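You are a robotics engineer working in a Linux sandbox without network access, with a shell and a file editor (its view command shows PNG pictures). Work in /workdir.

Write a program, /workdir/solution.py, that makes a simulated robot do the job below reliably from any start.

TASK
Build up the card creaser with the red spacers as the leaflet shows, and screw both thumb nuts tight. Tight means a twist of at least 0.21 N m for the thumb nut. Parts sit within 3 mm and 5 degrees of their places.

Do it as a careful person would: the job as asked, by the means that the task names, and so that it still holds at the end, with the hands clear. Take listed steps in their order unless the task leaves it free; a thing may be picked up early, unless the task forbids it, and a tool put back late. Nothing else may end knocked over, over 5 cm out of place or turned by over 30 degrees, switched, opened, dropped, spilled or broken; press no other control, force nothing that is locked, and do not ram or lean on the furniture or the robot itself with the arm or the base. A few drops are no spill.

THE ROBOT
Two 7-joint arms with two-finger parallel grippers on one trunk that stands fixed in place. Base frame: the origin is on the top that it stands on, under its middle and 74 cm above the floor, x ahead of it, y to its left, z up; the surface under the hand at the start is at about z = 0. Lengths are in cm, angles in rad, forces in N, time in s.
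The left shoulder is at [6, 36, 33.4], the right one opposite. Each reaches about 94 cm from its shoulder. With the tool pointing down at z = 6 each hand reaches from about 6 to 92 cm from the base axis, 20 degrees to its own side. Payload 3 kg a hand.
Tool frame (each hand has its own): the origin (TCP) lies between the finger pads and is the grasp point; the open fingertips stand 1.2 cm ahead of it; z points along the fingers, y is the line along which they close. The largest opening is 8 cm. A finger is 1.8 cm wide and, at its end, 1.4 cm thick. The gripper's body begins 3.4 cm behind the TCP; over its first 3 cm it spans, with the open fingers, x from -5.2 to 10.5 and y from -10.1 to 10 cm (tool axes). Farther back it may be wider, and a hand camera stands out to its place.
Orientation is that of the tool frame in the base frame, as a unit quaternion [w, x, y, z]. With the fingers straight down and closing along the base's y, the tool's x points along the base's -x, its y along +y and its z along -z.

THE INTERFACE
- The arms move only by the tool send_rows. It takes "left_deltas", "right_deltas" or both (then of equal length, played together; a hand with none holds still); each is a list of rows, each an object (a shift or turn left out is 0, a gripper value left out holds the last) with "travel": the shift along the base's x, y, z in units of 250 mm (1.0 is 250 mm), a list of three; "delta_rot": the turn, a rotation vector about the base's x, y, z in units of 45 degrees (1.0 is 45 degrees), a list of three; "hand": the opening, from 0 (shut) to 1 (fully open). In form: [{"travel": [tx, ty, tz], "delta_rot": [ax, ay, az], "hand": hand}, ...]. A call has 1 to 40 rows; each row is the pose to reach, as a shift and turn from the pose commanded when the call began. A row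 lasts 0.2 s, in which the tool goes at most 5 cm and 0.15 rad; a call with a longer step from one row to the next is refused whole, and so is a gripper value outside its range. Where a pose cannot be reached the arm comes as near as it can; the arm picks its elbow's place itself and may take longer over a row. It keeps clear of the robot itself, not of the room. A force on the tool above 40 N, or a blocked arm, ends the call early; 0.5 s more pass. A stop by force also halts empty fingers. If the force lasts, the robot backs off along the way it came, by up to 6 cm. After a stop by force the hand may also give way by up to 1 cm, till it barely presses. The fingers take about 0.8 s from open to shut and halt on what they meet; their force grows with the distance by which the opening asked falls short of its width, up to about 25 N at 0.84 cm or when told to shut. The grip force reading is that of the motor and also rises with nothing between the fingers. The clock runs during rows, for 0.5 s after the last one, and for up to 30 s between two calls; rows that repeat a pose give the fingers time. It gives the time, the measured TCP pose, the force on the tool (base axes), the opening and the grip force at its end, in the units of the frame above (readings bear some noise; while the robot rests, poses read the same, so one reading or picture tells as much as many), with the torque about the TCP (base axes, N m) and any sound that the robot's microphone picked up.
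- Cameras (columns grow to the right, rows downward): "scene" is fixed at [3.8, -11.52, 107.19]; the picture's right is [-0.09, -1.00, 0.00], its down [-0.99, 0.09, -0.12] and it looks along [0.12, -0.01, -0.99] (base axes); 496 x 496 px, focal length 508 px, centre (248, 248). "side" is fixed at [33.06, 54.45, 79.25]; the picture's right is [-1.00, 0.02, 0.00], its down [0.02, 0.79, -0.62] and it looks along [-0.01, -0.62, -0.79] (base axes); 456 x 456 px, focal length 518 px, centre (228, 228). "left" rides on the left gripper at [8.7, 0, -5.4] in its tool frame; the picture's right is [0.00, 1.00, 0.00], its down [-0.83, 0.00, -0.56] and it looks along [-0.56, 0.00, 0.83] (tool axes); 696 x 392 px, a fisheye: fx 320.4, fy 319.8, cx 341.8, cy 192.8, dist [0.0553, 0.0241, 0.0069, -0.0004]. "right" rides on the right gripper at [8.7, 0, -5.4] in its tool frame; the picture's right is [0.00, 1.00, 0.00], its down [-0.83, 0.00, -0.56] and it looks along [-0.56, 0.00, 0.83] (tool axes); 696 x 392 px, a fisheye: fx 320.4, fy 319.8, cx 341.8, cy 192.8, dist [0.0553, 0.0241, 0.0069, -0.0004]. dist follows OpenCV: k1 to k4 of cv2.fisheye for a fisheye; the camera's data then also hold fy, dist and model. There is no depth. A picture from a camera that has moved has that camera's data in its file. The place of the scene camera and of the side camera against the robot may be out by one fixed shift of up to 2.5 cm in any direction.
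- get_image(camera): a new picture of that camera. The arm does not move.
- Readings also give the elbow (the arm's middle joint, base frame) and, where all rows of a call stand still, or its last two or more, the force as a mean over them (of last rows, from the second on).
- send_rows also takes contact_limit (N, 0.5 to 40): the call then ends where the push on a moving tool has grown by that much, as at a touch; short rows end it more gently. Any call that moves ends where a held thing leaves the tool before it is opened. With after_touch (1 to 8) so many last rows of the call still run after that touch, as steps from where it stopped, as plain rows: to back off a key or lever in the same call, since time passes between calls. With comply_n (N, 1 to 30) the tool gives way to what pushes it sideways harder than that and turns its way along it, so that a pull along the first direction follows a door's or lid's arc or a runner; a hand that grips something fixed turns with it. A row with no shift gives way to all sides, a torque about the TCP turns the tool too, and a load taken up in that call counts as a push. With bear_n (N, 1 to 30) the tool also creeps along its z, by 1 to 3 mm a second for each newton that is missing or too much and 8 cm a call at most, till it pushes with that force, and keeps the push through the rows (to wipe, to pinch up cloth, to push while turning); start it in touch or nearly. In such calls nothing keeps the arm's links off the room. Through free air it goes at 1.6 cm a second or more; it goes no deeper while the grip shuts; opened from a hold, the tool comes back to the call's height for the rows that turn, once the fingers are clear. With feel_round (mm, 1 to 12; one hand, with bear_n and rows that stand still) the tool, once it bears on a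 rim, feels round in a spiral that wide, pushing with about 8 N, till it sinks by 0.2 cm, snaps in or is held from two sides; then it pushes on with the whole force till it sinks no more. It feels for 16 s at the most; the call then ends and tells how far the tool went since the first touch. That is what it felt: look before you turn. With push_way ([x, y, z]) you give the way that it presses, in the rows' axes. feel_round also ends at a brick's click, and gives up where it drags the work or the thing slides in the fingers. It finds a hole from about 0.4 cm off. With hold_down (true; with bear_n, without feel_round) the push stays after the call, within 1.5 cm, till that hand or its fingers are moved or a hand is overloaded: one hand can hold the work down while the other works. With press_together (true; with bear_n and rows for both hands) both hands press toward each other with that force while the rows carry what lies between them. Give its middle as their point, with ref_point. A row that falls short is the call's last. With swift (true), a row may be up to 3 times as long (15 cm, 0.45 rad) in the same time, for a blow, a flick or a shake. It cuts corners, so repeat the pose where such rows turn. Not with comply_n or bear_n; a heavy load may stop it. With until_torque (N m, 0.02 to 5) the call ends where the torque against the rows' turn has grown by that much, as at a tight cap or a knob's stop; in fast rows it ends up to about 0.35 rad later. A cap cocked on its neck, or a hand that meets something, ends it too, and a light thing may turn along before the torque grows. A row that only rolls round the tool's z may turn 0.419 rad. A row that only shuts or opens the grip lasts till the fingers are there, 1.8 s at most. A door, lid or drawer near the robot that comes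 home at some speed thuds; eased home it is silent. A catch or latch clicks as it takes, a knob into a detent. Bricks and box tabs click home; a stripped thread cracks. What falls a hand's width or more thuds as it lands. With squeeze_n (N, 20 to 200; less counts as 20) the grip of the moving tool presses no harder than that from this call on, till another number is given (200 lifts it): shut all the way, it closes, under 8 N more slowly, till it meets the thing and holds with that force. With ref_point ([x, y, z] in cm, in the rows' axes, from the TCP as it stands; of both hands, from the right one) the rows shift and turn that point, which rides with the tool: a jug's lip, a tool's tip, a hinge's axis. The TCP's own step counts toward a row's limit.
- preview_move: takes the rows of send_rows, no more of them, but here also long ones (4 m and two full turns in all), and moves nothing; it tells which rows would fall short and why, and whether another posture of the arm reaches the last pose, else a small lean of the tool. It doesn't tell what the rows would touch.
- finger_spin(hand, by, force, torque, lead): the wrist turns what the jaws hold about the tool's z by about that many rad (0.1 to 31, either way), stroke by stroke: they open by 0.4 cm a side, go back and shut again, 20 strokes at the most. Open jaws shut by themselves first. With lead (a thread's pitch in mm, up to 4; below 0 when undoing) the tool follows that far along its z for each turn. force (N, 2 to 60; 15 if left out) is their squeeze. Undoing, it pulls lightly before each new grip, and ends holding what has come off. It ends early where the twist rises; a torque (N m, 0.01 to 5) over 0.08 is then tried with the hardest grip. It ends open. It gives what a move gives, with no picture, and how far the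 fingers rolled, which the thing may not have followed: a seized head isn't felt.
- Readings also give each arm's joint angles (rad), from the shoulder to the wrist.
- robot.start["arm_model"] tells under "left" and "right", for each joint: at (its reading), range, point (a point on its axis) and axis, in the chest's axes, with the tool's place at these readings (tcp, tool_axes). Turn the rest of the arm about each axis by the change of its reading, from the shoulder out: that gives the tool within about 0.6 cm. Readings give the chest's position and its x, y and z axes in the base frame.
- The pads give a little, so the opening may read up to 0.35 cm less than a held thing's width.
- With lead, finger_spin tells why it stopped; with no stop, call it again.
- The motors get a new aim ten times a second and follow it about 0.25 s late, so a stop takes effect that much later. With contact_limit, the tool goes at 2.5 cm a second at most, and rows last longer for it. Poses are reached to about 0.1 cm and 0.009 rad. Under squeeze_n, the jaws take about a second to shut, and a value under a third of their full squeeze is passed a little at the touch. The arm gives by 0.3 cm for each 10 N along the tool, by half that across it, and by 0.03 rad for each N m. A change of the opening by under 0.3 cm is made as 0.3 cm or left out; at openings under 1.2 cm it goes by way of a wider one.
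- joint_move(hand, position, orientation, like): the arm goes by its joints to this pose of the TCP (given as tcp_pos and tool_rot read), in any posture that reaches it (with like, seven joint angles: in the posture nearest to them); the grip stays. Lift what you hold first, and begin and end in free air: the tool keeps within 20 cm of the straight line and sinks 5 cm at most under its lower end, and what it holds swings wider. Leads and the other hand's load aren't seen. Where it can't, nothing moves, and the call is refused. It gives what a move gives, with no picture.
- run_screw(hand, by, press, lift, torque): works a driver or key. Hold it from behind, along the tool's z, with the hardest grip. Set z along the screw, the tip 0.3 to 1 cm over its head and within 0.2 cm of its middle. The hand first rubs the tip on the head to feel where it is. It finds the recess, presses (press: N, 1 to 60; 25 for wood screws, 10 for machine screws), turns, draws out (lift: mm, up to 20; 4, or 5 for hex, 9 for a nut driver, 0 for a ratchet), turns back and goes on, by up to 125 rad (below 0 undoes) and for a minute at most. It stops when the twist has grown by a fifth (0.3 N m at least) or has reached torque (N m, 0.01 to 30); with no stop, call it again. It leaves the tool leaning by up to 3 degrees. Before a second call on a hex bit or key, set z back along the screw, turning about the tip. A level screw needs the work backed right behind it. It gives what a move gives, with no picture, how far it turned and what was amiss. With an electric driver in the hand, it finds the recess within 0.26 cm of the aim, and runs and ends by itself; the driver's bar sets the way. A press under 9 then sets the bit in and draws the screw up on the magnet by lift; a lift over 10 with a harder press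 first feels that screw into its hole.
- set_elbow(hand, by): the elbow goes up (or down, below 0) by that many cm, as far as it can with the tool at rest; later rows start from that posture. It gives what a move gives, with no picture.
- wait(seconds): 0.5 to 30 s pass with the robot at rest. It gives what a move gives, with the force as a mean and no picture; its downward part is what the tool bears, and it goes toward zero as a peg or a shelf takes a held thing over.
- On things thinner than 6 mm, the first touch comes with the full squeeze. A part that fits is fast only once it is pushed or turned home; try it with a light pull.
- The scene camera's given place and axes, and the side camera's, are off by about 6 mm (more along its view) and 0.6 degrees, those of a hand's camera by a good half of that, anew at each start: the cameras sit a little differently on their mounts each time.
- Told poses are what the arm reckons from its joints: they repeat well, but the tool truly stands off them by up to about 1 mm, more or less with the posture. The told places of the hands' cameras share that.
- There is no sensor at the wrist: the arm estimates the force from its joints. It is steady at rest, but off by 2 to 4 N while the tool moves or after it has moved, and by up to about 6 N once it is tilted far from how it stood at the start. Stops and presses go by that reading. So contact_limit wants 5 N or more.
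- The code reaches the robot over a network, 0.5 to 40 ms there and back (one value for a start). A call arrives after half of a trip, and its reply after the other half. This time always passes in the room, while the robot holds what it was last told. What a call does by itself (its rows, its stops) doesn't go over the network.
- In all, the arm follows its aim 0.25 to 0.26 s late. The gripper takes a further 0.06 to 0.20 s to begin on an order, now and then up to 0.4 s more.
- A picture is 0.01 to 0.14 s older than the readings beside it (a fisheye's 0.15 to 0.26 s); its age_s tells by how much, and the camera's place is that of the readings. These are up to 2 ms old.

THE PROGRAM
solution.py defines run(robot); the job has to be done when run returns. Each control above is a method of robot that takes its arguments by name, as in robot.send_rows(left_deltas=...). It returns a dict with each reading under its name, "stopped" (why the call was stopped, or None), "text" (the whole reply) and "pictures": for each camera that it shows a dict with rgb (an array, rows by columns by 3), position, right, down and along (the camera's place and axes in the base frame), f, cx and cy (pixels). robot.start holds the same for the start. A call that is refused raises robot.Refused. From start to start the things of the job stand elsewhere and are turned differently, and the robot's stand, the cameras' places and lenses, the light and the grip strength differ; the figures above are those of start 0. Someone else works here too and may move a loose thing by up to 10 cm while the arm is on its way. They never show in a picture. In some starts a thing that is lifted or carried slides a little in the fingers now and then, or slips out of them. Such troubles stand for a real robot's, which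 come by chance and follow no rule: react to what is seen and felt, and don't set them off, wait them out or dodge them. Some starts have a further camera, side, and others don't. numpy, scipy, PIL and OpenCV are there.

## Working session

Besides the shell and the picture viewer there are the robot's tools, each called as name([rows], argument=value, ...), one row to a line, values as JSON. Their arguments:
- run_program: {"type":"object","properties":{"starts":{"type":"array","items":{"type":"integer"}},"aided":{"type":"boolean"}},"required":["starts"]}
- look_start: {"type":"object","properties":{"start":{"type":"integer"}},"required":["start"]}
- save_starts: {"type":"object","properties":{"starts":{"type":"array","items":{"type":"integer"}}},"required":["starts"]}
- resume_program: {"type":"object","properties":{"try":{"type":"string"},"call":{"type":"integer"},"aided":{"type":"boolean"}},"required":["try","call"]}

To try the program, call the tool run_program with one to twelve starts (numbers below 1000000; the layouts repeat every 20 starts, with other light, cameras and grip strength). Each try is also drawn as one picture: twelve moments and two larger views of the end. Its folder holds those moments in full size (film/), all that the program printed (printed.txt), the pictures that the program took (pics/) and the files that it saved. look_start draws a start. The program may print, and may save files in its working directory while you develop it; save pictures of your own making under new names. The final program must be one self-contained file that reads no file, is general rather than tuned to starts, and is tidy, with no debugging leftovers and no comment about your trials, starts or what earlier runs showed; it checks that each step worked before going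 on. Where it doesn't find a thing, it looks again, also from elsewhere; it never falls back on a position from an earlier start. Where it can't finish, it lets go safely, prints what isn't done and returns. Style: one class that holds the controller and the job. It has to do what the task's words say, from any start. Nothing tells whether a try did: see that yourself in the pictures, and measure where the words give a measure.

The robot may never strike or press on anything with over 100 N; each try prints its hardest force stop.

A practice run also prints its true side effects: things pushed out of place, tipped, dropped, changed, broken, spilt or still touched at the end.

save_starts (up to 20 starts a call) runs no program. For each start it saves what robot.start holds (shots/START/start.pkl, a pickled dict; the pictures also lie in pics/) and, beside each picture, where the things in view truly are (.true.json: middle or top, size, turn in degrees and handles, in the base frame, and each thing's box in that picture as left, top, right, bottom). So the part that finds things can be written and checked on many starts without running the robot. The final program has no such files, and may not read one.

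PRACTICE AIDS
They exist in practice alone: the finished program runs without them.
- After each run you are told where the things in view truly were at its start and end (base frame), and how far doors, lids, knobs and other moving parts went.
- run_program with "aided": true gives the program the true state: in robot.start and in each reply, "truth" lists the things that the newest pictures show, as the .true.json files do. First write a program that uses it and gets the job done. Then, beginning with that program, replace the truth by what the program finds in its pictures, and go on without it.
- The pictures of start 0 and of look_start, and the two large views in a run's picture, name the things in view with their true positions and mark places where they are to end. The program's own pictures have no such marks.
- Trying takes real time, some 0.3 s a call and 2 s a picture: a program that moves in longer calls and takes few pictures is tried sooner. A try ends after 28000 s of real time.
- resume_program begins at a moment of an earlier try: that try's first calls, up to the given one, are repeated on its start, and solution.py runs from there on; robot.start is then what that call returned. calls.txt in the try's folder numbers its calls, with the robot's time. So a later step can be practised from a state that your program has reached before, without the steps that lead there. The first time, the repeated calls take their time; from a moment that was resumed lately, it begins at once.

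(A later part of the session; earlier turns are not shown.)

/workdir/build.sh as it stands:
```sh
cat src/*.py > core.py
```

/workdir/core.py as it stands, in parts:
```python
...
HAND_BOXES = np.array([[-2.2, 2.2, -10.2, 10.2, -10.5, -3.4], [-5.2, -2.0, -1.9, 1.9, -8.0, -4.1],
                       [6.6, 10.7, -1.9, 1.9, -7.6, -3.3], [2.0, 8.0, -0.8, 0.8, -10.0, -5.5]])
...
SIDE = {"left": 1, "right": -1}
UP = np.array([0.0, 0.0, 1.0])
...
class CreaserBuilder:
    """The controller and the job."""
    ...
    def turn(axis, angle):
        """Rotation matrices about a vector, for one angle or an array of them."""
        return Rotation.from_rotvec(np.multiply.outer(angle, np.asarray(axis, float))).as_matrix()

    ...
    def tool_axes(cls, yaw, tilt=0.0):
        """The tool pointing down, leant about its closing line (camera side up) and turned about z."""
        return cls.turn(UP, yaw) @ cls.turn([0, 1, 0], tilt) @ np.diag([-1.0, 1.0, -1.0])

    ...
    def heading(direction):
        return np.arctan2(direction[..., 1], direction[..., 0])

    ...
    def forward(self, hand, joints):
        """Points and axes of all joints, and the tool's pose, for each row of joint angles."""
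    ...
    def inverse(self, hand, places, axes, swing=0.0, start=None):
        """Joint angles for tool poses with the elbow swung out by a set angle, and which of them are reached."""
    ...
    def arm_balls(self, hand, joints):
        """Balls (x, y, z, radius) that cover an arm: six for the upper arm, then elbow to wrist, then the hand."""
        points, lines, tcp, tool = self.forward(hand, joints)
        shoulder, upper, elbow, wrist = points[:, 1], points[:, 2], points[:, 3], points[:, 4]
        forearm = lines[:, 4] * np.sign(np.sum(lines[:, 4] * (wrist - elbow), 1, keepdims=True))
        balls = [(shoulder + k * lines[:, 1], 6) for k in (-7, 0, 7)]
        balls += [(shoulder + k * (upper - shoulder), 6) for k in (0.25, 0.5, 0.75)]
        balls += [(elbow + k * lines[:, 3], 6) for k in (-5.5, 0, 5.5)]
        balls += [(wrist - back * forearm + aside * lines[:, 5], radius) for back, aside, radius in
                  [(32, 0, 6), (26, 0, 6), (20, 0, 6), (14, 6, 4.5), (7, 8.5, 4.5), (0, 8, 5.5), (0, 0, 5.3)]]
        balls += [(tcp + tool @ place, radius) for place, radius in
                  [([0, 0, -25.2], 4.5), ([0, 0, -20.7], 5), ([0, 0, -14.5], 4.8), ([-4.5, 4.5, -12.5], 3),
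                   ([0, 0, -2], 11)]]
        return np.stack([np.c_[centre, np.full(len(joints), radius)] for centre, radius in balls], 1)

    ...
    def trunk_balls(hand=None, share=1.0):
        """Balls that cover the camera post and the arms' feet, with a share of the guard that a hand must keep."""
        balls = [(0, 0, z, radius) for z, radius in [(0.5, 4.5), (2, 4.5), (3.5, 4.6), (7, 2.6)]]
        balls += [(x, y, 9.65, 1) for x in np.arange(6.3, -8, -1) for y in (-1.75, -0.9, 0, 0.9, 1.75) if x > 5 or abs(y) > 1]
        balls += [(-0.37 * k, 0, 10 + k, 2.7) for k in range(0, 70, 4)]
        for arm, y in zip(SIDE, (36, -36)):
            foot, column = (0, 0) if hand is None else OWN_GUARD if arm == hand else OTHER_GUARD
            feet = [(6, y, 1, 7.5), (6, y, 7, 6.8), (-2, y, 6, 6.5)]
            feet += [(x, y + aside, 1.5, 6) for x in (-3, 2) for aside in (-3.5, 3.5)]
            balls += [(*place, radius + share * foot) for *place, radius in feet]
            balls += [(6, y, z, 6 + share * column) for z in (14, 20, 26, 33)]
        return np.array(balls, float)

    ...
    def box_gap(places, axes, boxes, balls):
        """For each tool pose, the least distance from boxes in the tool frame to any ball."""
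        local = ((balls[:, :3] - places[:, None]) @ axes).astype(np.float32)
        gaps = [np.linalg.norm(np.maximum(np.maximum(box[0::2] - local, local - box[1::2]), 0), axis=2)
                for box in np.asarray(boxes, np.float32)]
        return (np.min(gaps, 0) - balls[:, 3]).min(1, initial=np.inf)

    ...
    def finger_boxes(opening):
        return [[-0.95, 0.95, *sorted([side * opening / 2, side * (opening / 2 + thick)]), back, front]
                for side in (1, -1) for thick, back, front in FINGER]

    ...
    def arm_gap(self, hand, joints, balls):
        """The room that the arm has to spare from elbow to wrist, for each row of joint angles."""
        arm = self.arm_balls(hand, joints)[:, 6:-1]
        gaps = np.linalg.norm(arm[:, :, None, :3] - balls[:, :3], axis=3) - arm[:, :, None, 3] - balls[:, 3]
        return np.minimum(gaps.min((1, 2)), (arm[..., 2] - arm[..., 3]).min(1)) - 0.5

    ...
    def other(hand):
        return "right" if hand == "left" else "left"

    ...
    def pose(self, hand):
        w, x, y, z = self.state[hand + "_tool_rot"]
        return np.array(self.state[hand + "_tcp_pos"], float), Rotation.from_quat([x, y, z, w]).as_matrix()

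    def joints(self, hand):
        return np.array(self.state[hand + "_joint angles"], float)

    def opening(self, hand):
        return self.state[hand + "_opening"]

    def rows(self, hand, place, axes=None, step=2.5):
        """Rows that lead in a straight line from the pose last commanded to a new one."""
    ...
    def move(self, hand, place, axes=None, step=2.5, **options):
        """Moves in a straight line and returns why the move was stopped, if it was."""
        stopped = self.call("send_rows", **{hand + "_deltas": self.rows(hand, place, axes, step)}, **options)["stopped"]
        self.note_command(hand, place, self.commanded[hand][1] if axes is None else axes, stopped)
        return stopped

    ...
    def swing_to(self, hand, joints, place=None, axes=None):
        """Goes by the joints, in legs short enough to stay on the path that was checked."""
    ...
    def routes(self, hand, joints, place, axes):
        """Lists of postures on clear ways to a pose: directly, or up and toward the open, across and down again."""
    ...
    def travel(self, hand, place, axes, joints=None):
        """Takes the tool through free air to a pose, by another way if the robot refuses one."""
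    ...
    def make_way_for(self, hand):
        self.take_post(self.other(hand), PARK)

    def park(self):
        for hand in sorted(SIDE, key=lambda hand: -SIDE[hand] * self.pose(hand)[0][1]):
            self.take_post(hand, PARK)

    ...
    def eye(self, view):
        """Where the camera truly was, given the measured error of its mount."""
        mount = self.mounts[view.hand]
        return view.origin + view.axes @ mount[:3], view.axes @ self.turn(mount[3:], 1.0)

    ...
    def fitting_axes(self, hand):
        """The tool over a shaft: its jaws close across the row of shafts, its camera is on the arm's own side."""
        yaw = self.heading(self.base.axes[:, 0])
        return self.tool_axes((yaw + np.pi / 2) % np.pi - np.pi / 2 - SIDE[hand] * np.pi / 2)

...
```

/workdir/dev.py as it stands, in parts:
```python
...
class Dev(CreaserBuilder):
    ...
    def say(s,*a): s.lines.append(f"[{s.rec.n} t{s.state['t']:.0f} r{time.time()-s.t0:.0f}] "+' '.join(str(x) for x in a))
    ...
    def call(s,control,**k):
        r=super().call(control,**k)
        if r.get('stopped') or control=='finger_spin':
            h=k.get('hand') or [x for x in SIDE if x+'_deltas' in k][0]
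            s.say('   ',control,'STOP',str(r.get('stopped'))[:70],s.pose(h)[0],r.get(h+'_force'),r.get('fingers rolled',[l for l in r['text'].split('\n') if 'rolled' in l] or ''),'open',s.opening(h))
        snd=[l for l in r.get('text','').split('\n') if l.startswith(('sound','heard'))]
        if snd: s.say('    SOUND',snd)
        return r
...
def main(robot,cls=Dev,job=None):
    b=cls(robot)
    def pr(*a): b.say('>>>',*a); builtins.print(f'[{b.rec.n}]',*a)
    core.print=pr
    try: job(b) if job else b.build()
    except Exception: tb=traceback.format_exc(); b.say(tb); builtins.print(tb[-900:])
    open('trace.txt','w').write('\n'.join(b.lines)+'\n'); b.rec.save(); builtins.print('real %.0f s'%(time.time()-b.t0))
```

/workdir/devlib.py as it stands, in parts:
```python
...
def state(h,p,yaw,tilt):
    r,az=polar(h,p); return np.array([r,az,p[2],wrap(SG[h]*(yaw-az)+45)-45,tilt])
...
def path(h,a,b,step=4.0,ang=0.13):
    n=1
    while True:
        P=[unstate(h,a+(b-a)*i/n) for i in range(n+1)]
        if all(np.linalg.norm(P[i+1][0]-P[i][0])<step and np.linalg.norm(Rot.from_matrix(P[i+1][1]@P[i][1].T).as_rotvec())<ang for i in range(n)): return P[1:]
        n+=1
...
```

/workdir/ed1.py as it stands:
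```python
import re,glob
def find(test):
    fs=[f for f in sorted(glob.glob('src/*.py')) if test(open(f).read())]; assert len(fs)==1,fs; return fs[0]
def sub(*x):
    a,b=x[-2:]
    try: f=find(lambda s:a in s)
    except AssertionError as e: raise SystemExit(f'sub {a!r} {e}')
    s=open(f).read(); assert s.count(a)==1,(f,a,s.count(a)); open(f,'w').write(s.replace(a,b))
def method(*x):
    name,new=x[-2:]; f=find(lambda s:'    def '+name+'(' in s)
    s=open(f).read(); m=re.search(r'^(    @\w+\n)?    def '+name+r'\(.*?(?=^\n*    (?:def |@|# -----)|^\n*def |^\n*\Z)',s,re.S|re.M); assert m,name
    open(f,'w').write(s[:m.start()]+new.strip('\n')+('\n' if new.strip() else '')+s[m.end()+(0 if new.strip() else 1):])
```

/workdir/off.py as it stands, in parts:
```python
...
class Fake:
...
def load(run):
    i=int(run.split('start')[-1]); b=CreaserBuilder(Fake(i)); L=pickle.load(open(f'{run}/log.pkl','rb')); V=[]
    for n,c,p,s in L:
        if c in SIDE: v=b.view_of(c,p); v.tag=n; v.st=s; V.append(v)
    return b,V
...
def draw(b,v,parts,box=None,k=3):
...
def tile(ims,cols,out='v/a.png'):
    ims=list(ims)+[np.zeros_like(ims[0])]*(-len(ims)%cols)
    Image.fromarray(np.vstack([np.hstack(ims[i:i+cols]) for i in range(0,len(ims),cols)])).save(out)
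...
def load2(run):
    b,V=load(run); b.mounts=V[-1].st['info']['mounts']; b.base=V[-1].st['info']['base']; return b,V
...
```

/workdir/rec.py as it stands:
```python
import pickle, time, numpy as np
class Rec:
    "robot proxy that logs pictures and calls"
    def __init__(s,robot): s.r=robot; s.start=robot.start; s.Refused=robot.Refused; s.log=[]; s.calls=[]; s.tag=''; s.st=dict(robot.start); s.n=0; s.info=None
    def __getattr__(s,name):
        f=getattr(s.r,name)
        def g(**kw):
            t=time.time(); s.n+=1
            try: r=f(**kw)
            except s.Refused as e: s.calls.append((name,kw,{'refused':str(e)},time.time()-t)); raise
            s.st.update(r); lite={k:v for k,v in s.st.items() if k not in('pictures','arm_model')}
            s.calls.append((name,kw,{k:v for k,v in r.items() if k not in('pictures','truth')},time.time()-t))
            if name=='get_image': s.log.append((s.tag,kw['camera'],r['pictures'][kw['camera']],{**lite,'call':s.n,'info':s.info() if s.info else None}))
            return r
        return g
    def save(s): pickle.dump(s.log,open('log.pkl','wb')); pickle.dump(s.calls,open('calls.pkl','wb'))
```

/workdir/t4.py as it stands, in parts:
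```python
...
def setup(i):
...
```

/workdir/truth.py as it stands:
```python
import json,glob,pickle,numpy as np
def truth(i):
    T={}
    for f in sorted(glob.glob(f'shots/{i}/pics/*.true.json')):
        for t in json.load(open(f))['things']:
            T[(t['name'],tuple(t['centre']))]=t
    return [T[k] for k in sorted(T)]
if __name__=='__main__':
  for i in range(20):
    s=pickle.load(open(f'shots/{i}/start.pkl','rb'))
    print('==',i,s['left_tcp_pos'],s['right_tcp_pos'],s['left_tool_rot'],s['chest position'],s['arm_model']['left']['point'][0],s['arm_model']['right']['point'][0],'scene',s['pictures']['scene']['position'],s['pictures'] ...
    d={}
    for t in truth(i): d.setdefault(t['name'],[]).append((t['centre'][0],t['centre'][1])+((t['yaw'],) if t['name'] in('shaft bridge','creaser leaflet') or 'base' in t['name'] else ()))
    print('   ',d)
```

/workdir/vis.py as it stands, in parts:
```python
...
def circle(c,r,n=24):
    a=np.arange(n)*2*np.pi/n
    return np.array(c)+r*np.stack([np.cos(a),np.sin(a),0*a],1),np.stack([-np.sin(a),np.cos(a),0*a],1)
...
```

```bash
cd /workdir; cat > t15.py <<'E'
from off import *
import sys
run=sys.argv[1]; a,z=int(sys.argv[2]),int(sys.argv[3])
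C=pickle.load(open(run+'/calls.pkl','rb'))
i=int(run.split('start')[-1]); b=CreaserBuilder(Fake(i))
for n,(name,kw,r,dt) in enumerate(C):
    if a<=n<=z:
        if name=='joint_move':
            h=kw['hand']; o=b.other(h); path=np.linspace(b.joints(h),kw['like'],12); tcp,tools=b.forward(h,path)[2:]
            boxes=[*HAND_BOXES,*b.finger_boxes(b.opening(h))]
            ob=b.arm_balls(o,b.joints(o)[None])[0]
            g=[b.box_gap(tcp,tools,boxes,B) for B in (b.trunk_balls(h),ob)]+[b.arm_gap(h,path,B) for B in(b.trunk_balls(h,.5),ob)]
            A=tools[-1]; print(n,h,'to',np.array(kw['position']).round(1),'yaw',np.degrees(b.heading(-A[:,0])).round(),np.array(kw['like']),[round(float(x.min()),1) for x in g],[round(float(x[-1]),1) for x in g],r.get('refused','')[:90])
        else: print(n,name,str(r.get('refused',''))[:80])
    if 'refused' not in r: b.state.update(r)
E
export OMP_NUM_THREADS=1; grep -n -B3 -m1 "no clear way" runs/020_start12/trace.txt | cut -c1-150;  python t15.py runs/020_start12 350 374;  grep -n -B1 -m1 "no clear way" runs/020_start5/trace.txt | cut -c1-150; python t15.py runs/020_start5 278 289; grep -n -B6 -m1 "no clear way" runs/020_start16/trace.txt | cut -c1-170; python t15.py runs/020_start16 526 534;  python t15.py runs/020_start8 127 139
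```

```text
86-[348 t483 r410]     fit inspect_hold [79] [ 22.19 -38.74   6.99] d [-0.29  0.    0.3 ] rot [ 0. -0.  0.] [0.73]
87-[354 t493 r417]   SETDOWN [ 23.51 -26.87   0.6 ]
88-[354 t493 r417] PICK collar [ 23.51 -26.87   0.6 ] left [240.   0.] gap 2.7
89:[364 t501 r422] >>> Setback: the left arm has no clear way to [ 24. -27.   8.].
350 preview_move 
351 send_rows 
352 send_rows 
353 send_rows 
354 send_rows 
355 left to [ 23.5 -26.9   8.4] yaw -120.0 [ 1.3   0.65  0.    1.8   0.    0.69 -0.8 ] [4.2, 10.5, 6.4, 4.6] [4.2, 10.5, 6.4, 4.6] it found no way there; nothing moved
356 left to [ 25.9 -25.5  14. ] yaw -150.0 [ 1.13  0.53  0.06  1.86  0.57  0.78 -1.86] [9.3, 13.2, 12.5, 11.8] [9.3, 13.2, 12.6, 11.9] 
357 left to [ 23.5 -26.9  14. ] yaw -120.0 [ 1.3   0.55  0.    1.81  0.    0.78 -0.8 ] [4.2, 5.9, 6.2, 4.2] [4.2, 5.9, 6.2, 4.2] it found no way there; nothing moved
358 left to [ 28.1 -13.8  22. ] yaw -150.0 [ 1.    0.15  0.05  2.2   0.55  0.87 -1.95] [9.3, 13.1, 12.5, 11.9] [17.7, 16.7, 19.6, 16.7] 
359 left to [ 26.5 -14.7  22. ] yaw -120.0 [ 1.19  0.14  0.    2.2   0.    0.8  -0.91] [13.9, 12.3, 15.3, 12.3] [13.9, 12.3, 15.3, 12.3] 
360 left to [ 23.5 -26.9   8.4] yaw -120.0 [ 1.3   0.65  0.    1.8   0.    0.69 -0.8 ] [4.2, 8.7, 6.4, 4.6] [4.2, 10.5, 6.4, 4.6] it found no way there; nothing moved
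361 left to [30.3  1.2 22. ] yaw -120.0 [ 0.97 -0.19 -0.01  2.61 -0.    0.73 -1.13] [13.9, 12.3, 15.2, 12.3] [20.3, 26.6, 18.6, 24.6] 
362 left to [29.5 -2.5 22. ] yaw -120.0 [ 1.02 -0.12  0.    2.53  0.    0.73 -1.07] [19.6, 23.1, 18.6, 21.5] [19.6, 23.1, 19.6, 21.5] 
363 left to [ 23.5 -26.9   8.4] yaw -120.0 [ 1.3   0.65  0.    1.8   0.    0.69 -0.8 ] [4.2, 10.1, 6.4, 4.6] [4.2, 10.5, 6.4, 4.6] it found no way there; nothing moved
364 send_rows 
365 left to [ 23.5 -26.9   8.4] yaw -135.0 [ 1.3   0.65  0.    1.8   0.    0.69 -1.06] [4.0, 11.6, 6.1, 4.6] [4.0, 11.9, 6.1, 4.6] it found no way there; nothing moved
366 left to [ 23.5 -26.9  14. ] yaw -135.0 [ 1.3   0.55  0.    1.81  0.    0.78 -1.06] [4.0, 7.7, 6.1, 4.2] [4.0, 7.7, 6.1, 4.2] it found no way there; nothing moved
367 left to [30.4  1.2 22. ] yaw -120.0 [ 0.94 -0.19  0.02  2.61  0.01  0.73 -1.14] [19.5, 23.1, 18.7, 21.4] [20.4, 26.6, 18.7, 24.7] 
368 left to [ 26.5 -14.7  22. ] yaw -135.0 [ 1.19  0.14  0.    2.2   0.    0.8  -1.17] [14.2, 12.5, 13.8, 10.7] [14.2, 12.5, 13.8, 10.7] 
369 left to [ 23.5 -26.9   8.4] yaw -135.0 [ 1.3   0.65  0.    1.8   0.    0.69 -1.06] [4.0, 10.5, 6.1, 4.6] [4.0, 11.9, 6.1, 4.6] it found no way there; nothing moved
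370 left to [30.3  1.2 22. ] yaw -135.0 [ 0.95 -0.19  0.01  2.61 -0.    0.73 -1.39] [14.1, 12.4, 13.7, 10.6] [21.5, 26.5, 18.6, 23.3] 
371 left to [29.5 -2.5 22. ] yaw -135.0 [ 1.02 -0.12  0.    2.53  0.    0.73 -1.33] [20.4, 23.2, 18.6, 20.1] [20.4, 23.2, 19.6, 20.1] 
372 left to [ 23.5 -26.9   8.4] yaw -135.0 [ 1.3   0.65  0.    1.8   0.    0.69 -1.06] [4.0, 11.8, 6.1, 4.6] [4.0, 11.9, 6.1, 4.6] it found no way there; nothing moved
373 send_rows 
374 left to [ 23.5 -26.9   8.4] yaw -105.0 [ 1.3   0.65  0.    1.8   0.    0.69 -0.53] [1.8, 9.0, 6.4, 4.6] [1.8, 9.7, 6.4, 4.6] it found no way there; nothing moved
54-[275 t391 r321] PICK spacer [ 22.14 -29.21   2.4 ] left [240.   0.] gap 0.7
55:[288 t403 r329] >>> Setback: the left arm has no clear way to [ 22. -29.  11.].
278 left to [26.7 -9.2 22. ] yaw -150.0 [ 1.09  0.01  0.05  2.37  0.01  0.76 -1.48] [9.5, 10.6, 8.6, 6.2] [18.2, 16.2, 16.7, 12.6] 
279 left to [ 25.6 -16.2  22. ] yaw -120.0 [ 1.21  0.17  0.    2.16 -0.    0.81 -0.88] [12.2, 10.7, 13.7, 10.8] [12.2, 10.7, 13.7, 10.8] 
280 left to [ 22.1 -29.2  11.2] yaw -120.0 [ 1.33  0.65  0.    1.72 -0.    0.77 -0.77] [1.6, 5.7, 3.9, 2.6] [1.6, 6.8, 3.9, 2.6] it found no way there; nothing moved
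281 left to [27.8 -7.8 22. ] yaw -120.0 [ 1.05 -0.01  0.06  2.41  0.    0.75 -0.98] [12.1, 10.7, 13.7, 10.8] [18.7, 18.0, 19.7, 16.9] 
282 left to [ 25.6 -16.2  22. ] yaw -120.0 [ 1.21  0.17  0.    2.16 -0.    0.81 -0.88] [12.2, 10.7, 13.7, 10.8] [12.2, 10.7, 13.7, 10.8] 
283 left to [ 22.1 -29.2  11.2] yaw -120.0 [ 1.33  0.65  0.    1.72 -0.    0.77 -0.77] [1.6, 5.7, 3.9, 2.6] [1.6, 6.8, 3.9, 2.6] it found no way there; nothing moved
284 left to [30.1  0.7 22. ] yaw -120.0 [ 0.89 -0.19  0.09  2.6   0.03  0.72 -1.14] [12.1, 10.7, 13.7, 10.8] [20.1, 26.1, 18.8, 24.2] 
285 left to [29.  -3.2 14. ] yaw -120.0 [ 1.04  0.08  0.    2.55 -0.    0.51 -1.06] [14.0, 24.3, 18.7, 21.5] [14.0, 24.3, 19.6, 21.5] 
286 left to [ 27.6 -17.1  13.4] yaw -120.0 [ 1.12  0.36  0.07  2.14 -0.01  0.64 -0.9 ] [13.0, 14.4, 15.1, 11.8] [13.0, 14.4, 15.1, 11.8] 
287 left to [ 22.1 -29.2  11.2] yaw -120.0 [ 1.33  0.65  0.    1.72 -0.    0.77 -0.77] [1.6, 6.8, 3.9, 2.6] [1.6, 6.8, 3.9, 2.6] it found no way there; nothing moved
288 send_rows 
289 left to [ 22.1 -29.2  11.2] yaw -135.0 [ 1.33  0.65  0.    1.72 -0.    0.77 -1.03] [1.8, 8.1, 3.9, 2.6] [1.8, 8.1, 3.9, 2.6] it found no way there; nothing moved
150-[524 t1087 r846]     finger_spin STOP None [23.48 -5.82 15.  ] [-2.4, 0.0, 0.5] 17.994 open 4.17
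151-[525 t1149 r881]     finger_spin STOP None [23.49 -5.83 14.76] [-1.9, 1.1, -0.5] 8.43 open 4.13
152-[526 t1199 r915]     finger_spin STOP None [23.45 -5.89 14.69] [-2.1, 0.6, -0.5] 9.582 open 4.27
153-[527 t1236 r941]     finger_spin STOP the twist at the wrist rose to the torque asked for [23.48 -5.89 14.74] [-2.0, 0.4, -0.1] 2.705 open 4.17
154-[528 t1263 r960]     finger_spin STOP the twist at the wrist rose to the torque asked for [23.52 -5.81 14.78] [-2.2, -0.4, -0.2] 3.334 open 4.23
155-[529 t1288 r978]     finger_spin STOP None [23.65 -5.86 14.88] [-1.3, 1.4, 0.2] 3.002 open 4.27
156:[533 t1291 r981] >>> Setback: the left arm has no clear way to [24. -6. 19.].
526 finger_spin 
527 finger_spin 
528 finger_spin 
529 send_rows 
530 send_rows 
531 wait 
532 get_image 
533 left to [41.  15.2 17.1] yaw -125.0 [-0.42  0.06  1.08  2.47 -0.45  1.02 -1.15] [14.6, 12.8, 17.4, 12.7] [24.1, 42.8, 19.7, 22.0] 
534 left to [45.3 34.5 31. ] yaw -54.0 [-0.37 -0.34  0.54  2.44 -0.22  1.24 -0.73] [23.3, 42.8, 19.7, 22.0] [23.3, 55.5, 19.7, 37.2] 
127 send_rows 
128 left to [24.2 -2.4 34. ] yaw -90.0 [ 1.1  -0.18  0.08  2.21 -0.12  1.43 -0.36] [14.5, 12.2, 17.4, 10.1] [20.1, 18.0, 19.7, 14.6] 
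129 left to [15.8 -2.2 22. ] yaw 150.0 [ 1.32 -0.28  0.    2.7   0.    0.72 -2.35] [12.4, 11.1, 11.9, 11.5] [12.4, 11.8, 11.9, 16.1] 
130 left to [ 7.1 -7.7  8.3] yaw 150.0 [ 1.55  0.21  0.    2.6   0.    0.33 -2.12] [1.5, 9.4, 4.3, 10.5] [1.5, 13.2, 4.3, 10.6] it found no way there; nothing moved
131 left to [ 7.1 -7.7 14. ] yaw 150.0 [ 1.55  0.04  0.    2.61  0.    0.49 -2.12] [3.1, 8.5, 5.4, 10.2] [3.1, 9.3, 5.4, 10.2] it found no way there; nothing moved
132 left to [21.5  1.4 22. ] yaw 150.0 [ 1.17 -0.34 -0.02  2.75 -0.02  0.72 -2.51] [12.5, 11.9, 11.8, 16.1] [15.4, 17.2, 15.9, 20.5] 
133 left to [15.8 -2.2 14. ] yaw 150.0 [ 1.32 -0.06  0.    2.75  0.    0.46 -2.35] [7.1, 13.9, 9.1, 16.8] [7.1, 13.9, 9.1, 16.8] 
134 left to [ 7.1 -7.7  8.3] yaw 150.0 [ 1.55  0.21  0.    2.6   0.    0.33 -2.12] [1.5, 12.2, 4.3, 10.6] [1.5, 13.2, 4.3, 10.6] it found no way there; nothing moved
135 left to [27.1  5.  30. ] yaw 150.0 [ 0.89 -0.5   0.08  2.65  0.04  0.98 -2.73] [7.1, 13.9, 9.0, 16.7] [24.3, 23.0, 17.8, 26.7] 
136 left to [24.5  3.3 30. ] yaw 150.0 [ 1.06 -0.49  0.    2.65  0.    0.98 -2.61] [22.3, 20.3, 17.8, 24.4] [22.3, 20.3, 17.9, 24.4] 
137 left to [ 7.1 -7.7  8.3] yaw 150.0 [ 1.55  0.21  0.    2.6   0.    0.33 -2.12] [1.5, 8.9, 4.3, 10.3] [1.5, 13.2, 4.3, 10.6] it found no way there; nothing moved
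138 send_rows 
139 left to [39.7 22.9 38.1] yaw -105.0 [ 0.37 -0.62 -0.    2.53 -0.    1.23 -1.46] [19.2, 20.2, 17.8, 24.3] [19.3, 50.2, 19.7, 47.1] 
```

```bash
cd /workdir; cat > exp2.py <<'E'
from dev import *
def job(b):
    b.park(); rows=[]
    for hand in SIDE:
        b.make_way_for(hand); S=SIDE[hand]; o=b.other(hand)
        for x,yaw,z in [(9,150,17),(14,-120,17),(14,-180,17),(19,-120,17),(24,-120,17),(24,-180,17),(24,-60,17),(29,-120,17),(19,-120,26),(34,-120,17)]:
            axes=b.tool_axes(np.radians(S*yaw)); hub=np.array([max(x,22),0,30.]); 
            b.travel(hand,hub,axes)
            for y in np.arange(-2,-46,-2.):
                P=np.array([x,S*y,z]); (j,),(ok,)=b.inverse(hand,P[None],axes[None])
                if not ok: b.say(hand,x,yaw,z,y,'unreachable'); break
                ob=b.arm_balls(o,b.joints(o)[None])[0]; boxes=[*HAND_BOXES,*b.finger_boxes(b.opening(hand))]
                g=[b.box_gap(P[None],axes[None],boxes,B)[0] for B in (b.trunk_balls(),ob)]+[b.arm_gap(hand,j[None],B)[0] for B in(b.trunk_balls(),ob)]
                if min(g)<-1: b.say(hand,x,yaw,z,y,'model stop',np.array(g)); break
                if y>-10 and x>20: continue
                if y==-10 and x>20: b.swing_to(hand,j,np.r_[P[:2],26],axes)
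                try: b.swing_to(hand,j,P,axes); rows.append((hand,j,b.joints(o),True))
                except Refusal as e:
                    rows.append((hand,j,b.joints(o),False))
                    t=b.call('preview_move',**{hand+'_deltas':b.rows(hand,P,axes,1)})['text']
                    b.say(hand,x,yaw,z,y,'REFUSED',j,np.array(g),str(e)[-40:],'|',t[:330].replace('\n',' ')); break
            p=b.commanded[hand][0]; b.move(hand,np.r_[p[0]+3,p[1]*.5,27],step=3)
    pickle.dump(rows,open('rows.pkl','wb'))
E
cat > solution.py <<'E'
import sys; sys.path.insert(0,'/workdir')
import dev, exp2
def run(robot): dev.main(robot,job=exp2.job)
E
```

```text
(no output)
```

run_program(starts=[0])

```text
start 0: the program ran to its end; ended at 246 s after 257 calls; force stops 0; side effects: none; picture: runs/021_start0/film.png
truly, at the start (base frame, cm): steel collar middle [15.7, 0.8, 0.6], turned 99.0 degrees; creasing wheel middle [17.5, 22.4, 0.8], turned 59.0 degrees; long spacer middle [38.2, 26.4, 2.4], turned -80.0 degrees; creasing wheel middle [32.6, 14.7, 0.8], turned -110.0 degrees; steel collar middle [33.4, -7.4, 0.6], turned 88.0 degrees; steel collar middle [25.2, 13.5, 0.6], turned 100.0 degrees; rubber roller middle [40.4, -9.9, 0.8], turned -103.0 degrees; long spacer middle [29.6, -45.7, 2.4], turned 34.0 degrees; rubber roller middle [30.6, -14.4, 0.8], turned 89.0 degrees; steel collar middle [9.5, -24.1, 0.6], turned -140.0 degrees; shaft bridge middle [35.4, -23.8, 0.5], turned 29.0 degrees; thumb nut middle [13.7, -14.2, 0.9], turned -8.0 degrees; thumb nut middle [33.0, -36.5, 0.9], turned -2.0 degrees; creaser leaflet middle [57.3, -10.5, 13.3], turned -90.0 degrees; short spacer middle [25.0, -35.0, 1.6], turned -90.0 degrees
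truly, at the end (base frame, cm): steel collar middle [15.7, 0.8, 0.6], turned 99.0 degrees; creasing wheel middle [17.5, 22.4, 0.8], turned 59.0 degrees; long spacer middle [38.2, 26.4, 2.4], turned -80.0 degrees; creasing wheel middle [32.6, 14.7, 0.8], turned -110.0 degrees; steel collar middle [33.4, -7.4, 0.6], turned 88.0 degrees; steel collar middle [25.2, 13.5, 0.6], turned 100.0 degrees; rubber roller middle [40.4, -9.9, 0.8], turned -103.0 degrees; long spacer middle [29.6, -45.7, 2.4], turned 34.0 degrees; rubber roller middle [30.6, -14.4, 0.8], turned 89.0 degrees; steel collar middle [9.5, -24.1, 0.6], turned -140.0 degrees; shaft bridge middle [35.4, -23.8, 0.5], turned 29.0 degrees; thumb nut middle [13.7, -14.2, 0.9], turned -8.0 degrees; thumb nut middle [33.0, -36.5, 0.9], turned -2.0 degrees; short spacer middle [25.0, 29.0, 1.6], turned -90.0 degrees; creaser leaflet middle [57.3, -10.5, 13.3], turned -90.0 degrees
real 113 s
```

```bash
cd /workdir; cut -c1-400 runs/021_start0/trace.txt | sed 's/^\[[^]]*\] //; s/it found no way there; nothing moved//'
```

```text
left 9 150 17 -6.0 REFUSED [ 1.5  -0.08  0.    2.65 -0.    0.57 -2.17] [ 6.03  8.79  5.95 12.1 ] ve:  | every row is in reach
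left 14 -120 17 -20.0 REFUSED [ 1.43  0.28  0.    2.16 -0.    0.71 -0.67] [ 6.7   4.22  4.73 -0.4 ] ve:  | left hand would fall short: row 2, 3 (row 2: the arm would meet the other arm; short by 0.8 cm and 0.0 rad; no clear posture reaches the last pose from here; it does with the tool turned by [0.14, 0.227, 0.0] rad about the base axes)
left 14 -180 17 -16.0 REFUSED [ 1.42  0.18  0.    2.3  -0.    0.66 -1.72] [5.39 1.64 6.77 0.24] ve:  | every row is in reach
left 19 -120 17 -24.0 REFUSED [ 1.36  0.4   0.    1.97 -0.    0.78 -0.74] [6.21 3.83 6.46 1.01] ve:  | every row is in reach
left 24 -120 17 -24.0 REFUSED [ 1.28  0.43  0.    1.92 -0.    0.8  -0.82] [10.17  5.96 10.39  5.61] ve:  | every row is in reach
left 24 -180 17 -24.0 REFUSED [ 1.28  0.43  0.    1.92 -0.    0.8  -1.86] [9.9  8.05 6.34 2.61] ve:  | every row is in reach
left 24 -60 17 -24.0 REFUSED [ 1.28  0.43  0.    1.92 -0.    0.8   0.23] [ 5.39  2.69 10.39  5.62] ve:  | every row is in reach
left 29 -120 17 -30.0 REFUSED [ 1.24  0.63  0.    1.58 -0.    0.93 -0.86] [ 9.98  6.75 12.52  2.78] ve:  | every row is in reach
left 19 -120 26 -26.0 REFUSED [ 1.36  0.32  0.    1.82 -0.    0.99 -0.73] [4.87 0.14 6.61 2.16] ve:  | left hand would fall short: row 1, 2, 3 (row 1: the arm would meet the other arm; short by 0.4 cm and 0.0 rad; no clear posture reaches the last pose from here; it does with the tool turned by [-0.227, 0.122, 0.0] rad about the base axes)
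left 34 -120 17 -34.0 model stop [12.8  10.55 15.35 -2.36]
right 9 150 17 -6.0 REFUSED [ 1.5  -0.08  0.    2.65  0.    0.57 -2.17] [ 6.03  8.81  1.51 12.13] ve:  | every row is in reach
right 14 -120 17 -20.0 REFUSED [ 1.43  0.28  0.    2.16 -0.    0.71 -0.67] [ 6.7   4.23  5.39 -0.88] ve:  | right hand would fall short: row 2, 3 (row 2: the arm would meet the other arm; short by 0.9 cm and 0.0 rad; no clear posture reaches the last pose from here; it does with the tool turned by [-0.14, 0.227, 0.0] rad about the base axes)
right 14 -180 17 -16.0 REFUSED [ 1.42  0.18  0.    2.3   0.    0.66 -1.72] [5.39 1.65 7.8  3.41] ve:  | every row is in reach
right 19 -120 17 -22.0 model stop [ 7.67  5.28  5.05 -1.11]
right 24 -120 17 -24.0 REFUSED [ 1.28  0.43  0.    1.92 -0.    0.79 -0.82] [10.17  5.98  6.62  1.51] ve:  | every row is in reach
right 24 -180 17 -24.0 REFUSED [ 1.28  0.43  0.    1.92 -0.    0.79 -1.86] [9.9  8.06 8.28 1.51] ve:  | every row is in reach
right 24 -60 17 -24.0 REFUSED [ 1.28  0.43  0.    1.92 -0.    0.79  0.23] [5.39 2.68 8.22 1.52] ve:  | every row is in reach
right 29 -120 17 -30.0 REFUSED [ 1.24  0.63  0.    1.58 -0.    0.93 -0.86] [9.98 6.74 5.77 0.39] ve:  | every row is in reach
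right 19 -120 26 -24.0 model stop [ 6.17  0.92  4.08 -1.59]
right 34 -120 17 -34.0 model stop [12.8  10.57  7.32 -2.31]
```

```bash
cd /workdir; cat > t16.py <<'E'
from off import *
b=CreaserBuilder(Fake(0)); ims=[]
for cam in('scene','side'):
    p=b.robot.start['pictures'][cam]; k=2; im=cv2.resize(p['rgb'],None,fx=k,fy=k,interpolation=cv2.INTER_CUBIC); A=np.array([p['right'],p['down'],p['along']])
    for h in SIDE:
        for x in b.arm_balls(h,b.joints(h)[None])[0]:
            l=A@(x[:3]-p['position'])
            if l[2]>5: cv2.circle(im,(int((l[0]/l[2]*p['f']+p['cx'])*k),int((l[1]/l[2]*p['f']+p['cy'])*k)),int(x[3]/l[2]*p['f']*k),(255,0,0) if h=='left' else (0,0,255),1)
    ims.append(cv2.resize(im,(800,800)))
tile(ims,2)
for h in SIDE: print(np.array(b.arms[h]['axis']).round(2).tolist())
E
python t16.py
```

```text
[[0.0, 0.0, -1.0], [0.46, 0.89, 0.0], [-0.07, 0.04, -1.0], [0.54, 0.84, -0.01], [-0.78, 0.5, 0.36], [0.54, 0.84, 0.0], [-0.0, 0.0, 1.0]]
[[0.0, 0.0, 1.0], [0.24, 0.97, 0.0], [-0.56, 0.14, 0.82], [0.26, 0.97, 0.01], [0.9, -0.23, -0.38], [0.25, 0.97, 0.0], [0.0, 0.0, -1.0]]
```

View /workdir/v/a.png

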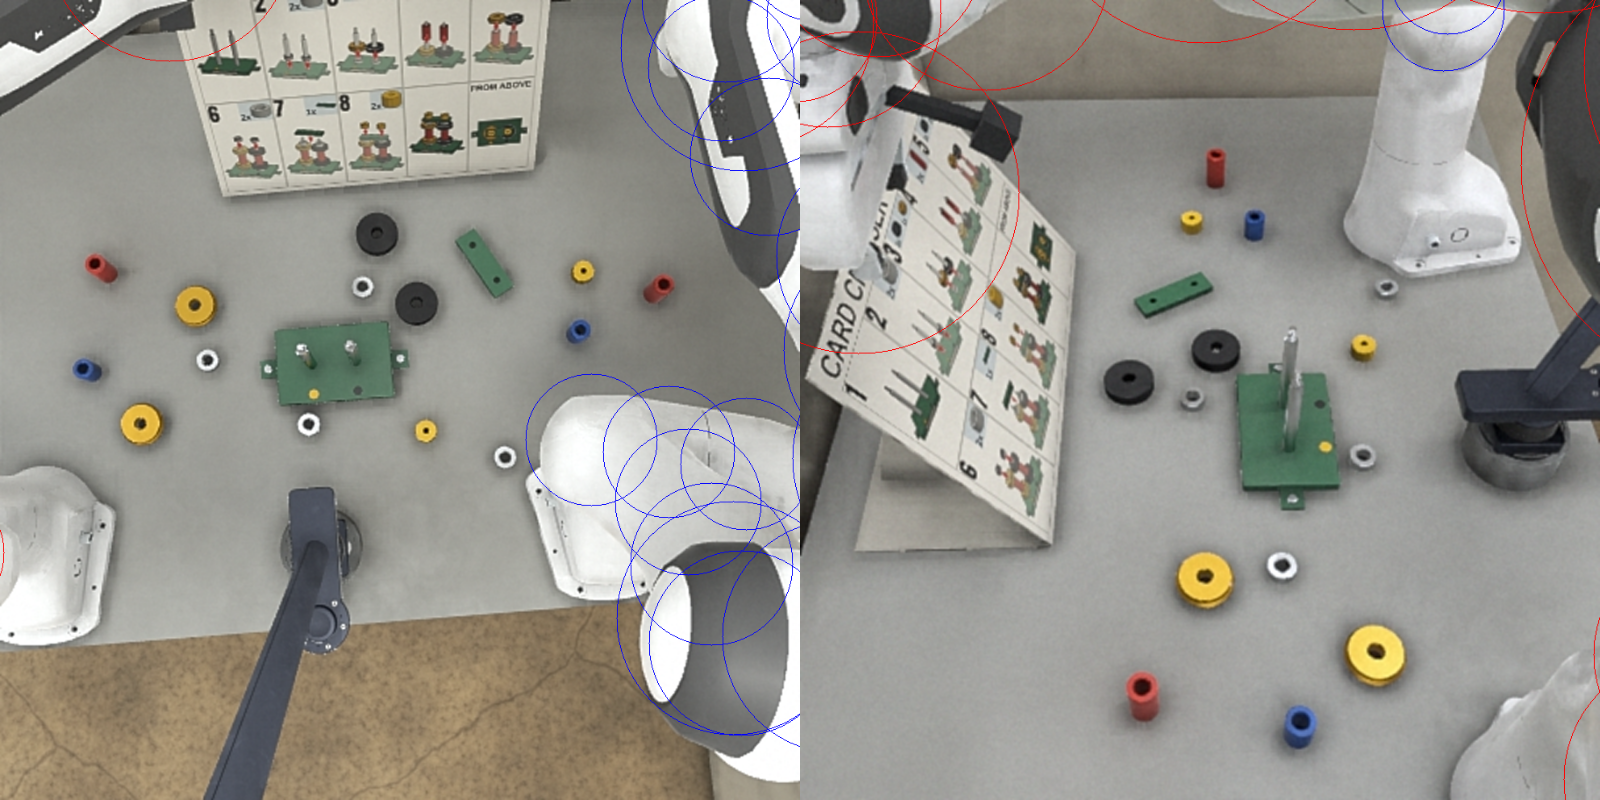

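View /workdir/runs/020_start5/film.png

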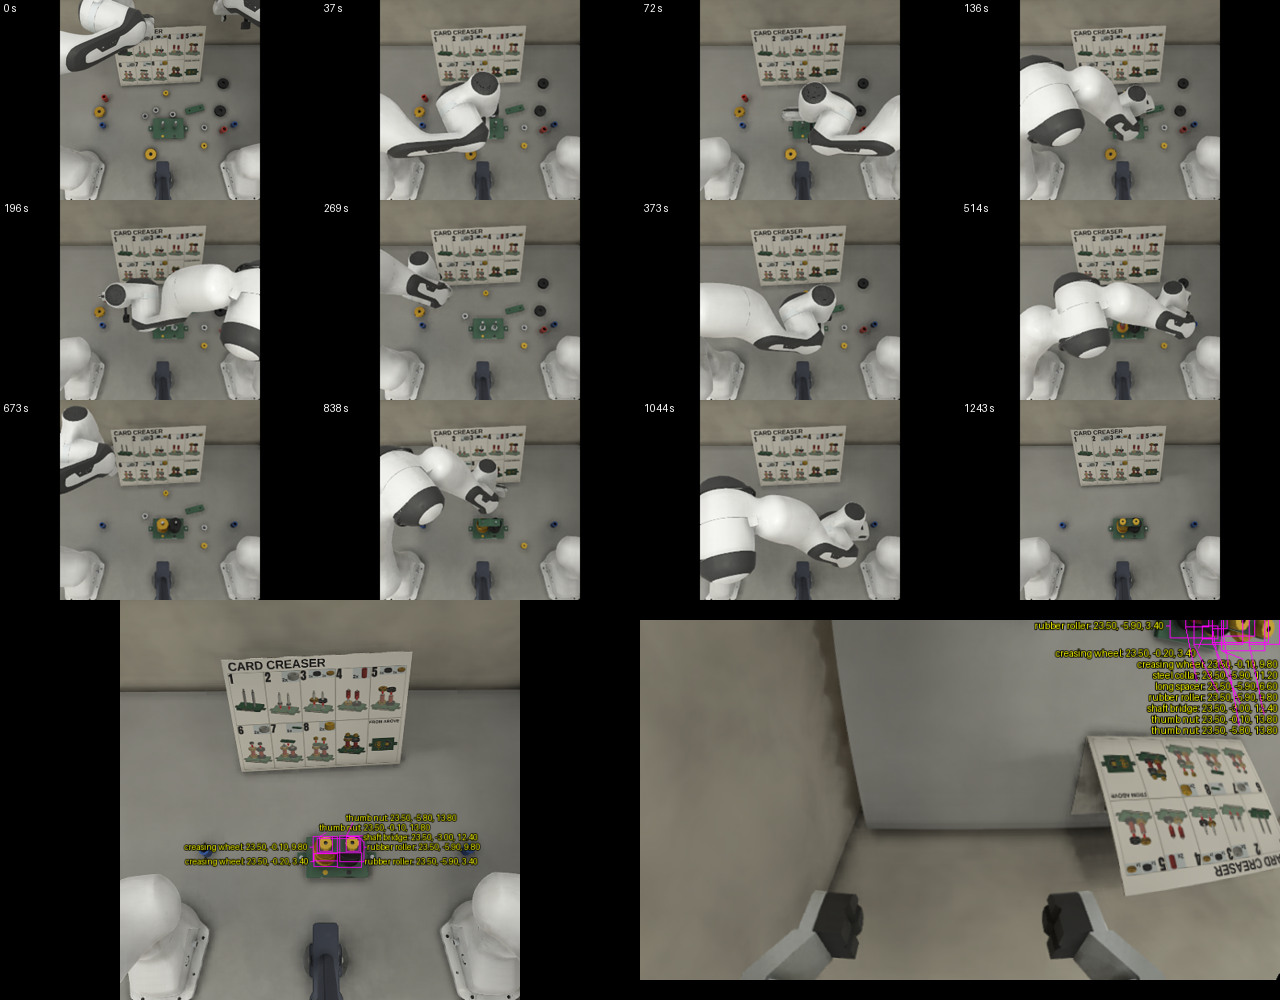

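```bash
cd /workdir; python - <<'E'
from ed1 import *
sub('wrist - back * forearm + aside * lines[:, 5]','wrist - back * forearm - SIDE[hand] * aside * lines[:, 5]')
E
sh build.sh; cat > t17.py <<'E'
from off import *
b=CreaserBuilder(Fake(0)); R=pickle.load(open('runs/021_start0/rows.pkl','rb')); out=[]
for k,(h,j,jo,ok) in enumerate(R):
    if h!='left' or not(not ok or (k+1<len(R) and not R[k+1][3])): continue
    T=b.trunk_balls(); post=T[np.abs(T[:,1])<5]; col=T[np.abs(T[:,1])>5]; ob=b.arm_balls(b.other(h),jo[None])[0]; P,A=b.forward(h,j[None])[2:]
    arm=b.arm_balls(h,j[None])[0][6:-1]; G=np.linalg.norm(arm[:,None,:3]-ob[:,:3],axis=2)-arm[:,None,3]-ob[:,3]
    print(ok,P[0].round(),'arm: post,col,other',np.array([b.arm_gap(h,j[None],B)[0] for B in(post,col,ob)]),np.unravel_index(G.argmin(),G.shape),'hand',np.array([b.box_gap(P,A,HAND_BOXES,B)[0] for B in(post,col,ob)]))
E
python t17.py
```

```text
True [ 9. -4. 17.] arm: post,col,other [ 2.1  17.42 14.1 ] (np.int64(12), np.int64(2)) hand [ 5.12 16.07 10.62]
False [ 9. -6. 17.] arm: post,col,other [ 1.53 18.65 12.1 ] (np.int64(12), np.int64(2)) hand [ 6.03 14.07  8.79]
True [ 14. -18.  17.] arm: post,col,other [8.46 6.18 0.47] (np.int64(13), np.int64(2)) hand [11.85  8.42  5.3 ]
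False [ 14. -20.  17.] arm: post,col,other [ 9.23  4.73 -0.4 ] (np.int64(13), np.int64(2)) hand [13.42  6.7   4.22]
True [ 14. -14.  17.] arm: post,col,other [6.85 8.69 2.08] (np.int64(13), np.int64(2)) hand [11.25  7.15  2.65]
False [ 14. -16.  17.] arm: post,col,other [7.8  6.77 0.24] (np.int64(13), np.int64(2)) hand [11.74  5.39  1.64]
True [ 19. -22.  17.] arm: post,col,other [13.85  7.48  1.99] (np.int64(12), np.int64(2)) hand [16.77  7.67  5.27]
False [ 19. -24.  17.] arm: post,col,other [14.79  6.46  1.01] (np.int64(12), np.int64(2)) hand [18.3   6.21  3.83]
True [ 24. -22.  17.] arm: post,col,other [17.55  9.99  3.13] (np.int64(8), np.int64(2)) hand [18.76 11.3   7.46]
False [ 24. -24.  17.] arm: post,col,other [18.19  8.29  1.5 ] (np.int64(8), np.int64(2)) hand [20.15 10.17  5.96]
True [ 24. -22.  17.] arm: post,col,other [17.55  7.37  2.91] (np.int64(13), np.int64(2)) hand [20.37 10.25  8.67]
False [ 24. -24.  17.] arm: post,col,other [18.19  6.34  1.51] (np.int64(8), np.int64(2)) hand [21.38  9.9   8.05]
True [ 24. -22.  17.] arm: post,col,other [17.56  9.99  3.13] (np.int64(8), np.int64(2)) hand [18.25  6.42  3.36]
False [ 24. -24.  17.] arm: post,col,other [18.19  8.29  1.5 ] (np.int64(8), np.int64(2)) hand [19.55  5.39  2.69]
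True [ 29. -28.  17.] arm: post,col,other [17.55  7.04  1.23] (np.int64(8), np.int64(2)) hand [25.64 11.21  7.28]
False [ 29. -30.  17.] arm: post,col,other [16.75  5.78  0.39] (np.int64(8), np.int64(2)) hand [27.12  9.98  6.75]
True [ 19. -24.  26.] arm: post,col,other [16.54  7.2   2.79] (np.int64(12), np.int64(2)) hand [21.6   6.17  0.93]
False [ 19. -26.  26.] arm: post,col,other [17.09  6.61  2.16] (np.int64(12), np.int64(2)) hand [23.03  4.87  0.14]
```

```bash
cd /workdir; python - <<'E'
from ed1 import *
sub('balls += [(-0.37 * k, 0, 10 + k, 2.7) for k in range(0, 70, 4)]','balls += [(-0.37 * k, 0, 10 + k, 2.7 if k < 12 else 4.5) for k in range(0, 70, 4)]')
E
sh build.sh; cat > t18.py <<'E'
from t4 import *
run='runs/020_start16'; C=pickle.load(open(run+'/calls.pkl','rb')); b=setup(16); b.parts=[]
for s in b.seats[:-1]: s.filled=True
for n,(name,kw,r,dt) in enumerate(C[:533]):
    if 'refused' not in r: b.state.update(r)
    if n>517: print(n,name,b.joints('left'),b.pose('left')[0],np.degrees(b.heading(-b.pose('left')[1][:,0])).round())
h='left'; P=np.array([23.5,-5.85,18.6]); A=b.turn(UP,-np.pi/2)@b.fitting_axes(h)
(j,),ok=b.inverse(h,P[None],A[None]); print(j,ok,b.arms[h]['range'])
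print(len(list(b.routes(h,j,P,A))))
print(b.forward(h,b.joints(h)[None])[2],b.pose(h)[0])
E
python t18.py
```

```text
518 wait [ 1.08  0.    0.1   2.55  0.    0.58 -0.4 ] [23.45 -5.77 16.82] -90.0
519 get_image [ 1.08  0.    0.1   2.55  0.    0.58 -0.4 ] [23.45 -5.77 16.82] -90.0
520 joint_move [ 1.07  0.01  0.1   2.56  0.    0.57 -0.4 ] [23.41 -5.65 16.34] -90.0
521 send_rows [ 1.07  0.04  0.1   2.56 -0.    0.54 -0.4 ] [23.5  -5.75 15.28] -90.0
522 send_rows [ 1.07  0.04  0.1   2.56 -0.    0.54 -0.4 ] [23.5  -5.75 15.28] -90.0
523 finger_spin [ 0.57  0.07  0.59  2.55 -0.06  0.55 -2.65] [23.48 -5.82 15.  ] 139.0
524 finger_spin [-0.37  1.03  1.52  2.45 -1.25  1.13 -3.58] [23.49 -5.83 14.76] 41.0
525 finger_spin [-0.24  0.35  1.35  2.52 -0.61  0.62 -0.97] [23.45 -5.89 14.69] -148.0
526 finger_spin [-0.17  0.25  1.29  2.54 -0.44  0.58 -0.63] [23.48 -5.89 14.74] -121.0
527 finger_spin [-0.19  0.27  1.31  2.53 -0.48  0.6  -0.81] [23.52 -5.81 14.78] -134.0
528 finger_spin [-0.29  0.45  1.4   2.5  -0.74  0.7  -1.54] [23.65 -5.86 14.88] 175.0
529 send_rows [-0.29  0.45  1.4   2.5  -0.74  0.7  -1.54] [23.65 -5.86 14.87] 175.0
530 send_rows [-0.48  0.46  1.61  2.5  -0.68  0.79 -1.57] [23.63 -5.81 18.6 ] 175.0
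531 wait [-0.47  0.46  1.61  2.5  -0.68  0.79 -1.57] [23.6  -5.83 18.6 ] 175.0
532 get_image [-0.47  0.46  1.61  2.5  -0.68  0.79 -1.57] [23.6  -5.83 18.6 ] 175.0
[ 1.17 -0.04  0.    2.54 -0.    0.64 -1.97] [ True] [[-2.86234, 2.86234], [-1.72788, 1.72788], [-2.86234, 2.86234], [0.10472, 3.03687], [-2.86234, 2.86234], [-0.57596, 3.12414], [-3.64774, 2.07694]]
0
[[23.56 -5.83 18.62]] [23.6  -5.83 18.6 ]
```

```bash
cd /workdir; export OMP_NUM_THREADS=1; grep -B4 "not between" runs/020_start5/trace.txt | cut -c1-150; cat > t19.py <<'E'
from off import *
ims=[]
for run,i,kind,c in(('runs/020_start8',32,'wheel',[23.13,10.87,.77]),('runs/020_start8',127,'roller',[41.98,-43.64,.85])):
    b,V=load2(run); print({h:(m[:3]*10).round(1).tolist()+np.degrees(m[3:]).round(2).tolist() for h,m in b.mounts.items()})
    p=Record(kind=kind,centre=np.array(c),axes=np.eye(3))
    for v in V[i-1:i+1]: ims.append(draw(b,v,[p],(260,190),3))
tile(ims,2)
E
python t19.py
```

```text
[143 t203 r180]   SETDOWN [37.44 14.97  0.8 ]
[143 t203 r180] PICK wheel [37.44 14.97  0.8 ] left [315.   0.] gap 1.7
[150 t213 r187]     seek pick 34 [37.5  15.03  0.8 ] d [0.58 0.52 0.  ] rot [0. 0. 0.] [0.85] 0.85
[154 t218 r192]     fit pick [34, 35] [37.53 15.    0.73] d [ 0.29 -0.32 -0.72] rot [0. 0. 0.] [0.86 0.02]
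[155 t220 r193] >>> Setback: the wheel is not between the fingers.
{'left': [2.7, 0.9, -6.7, -0.24, -0.05, 0.15], 'right': [5.5, -8.1, 0.2, -0.81, -0.01, -0.06]}
{'left': [2.7, 0.9, -6.7, -0.24, -0.05, 0.15], 'right': [5.5, -8.1, 0.2, -0.81, -0.01, -0.06]}
```

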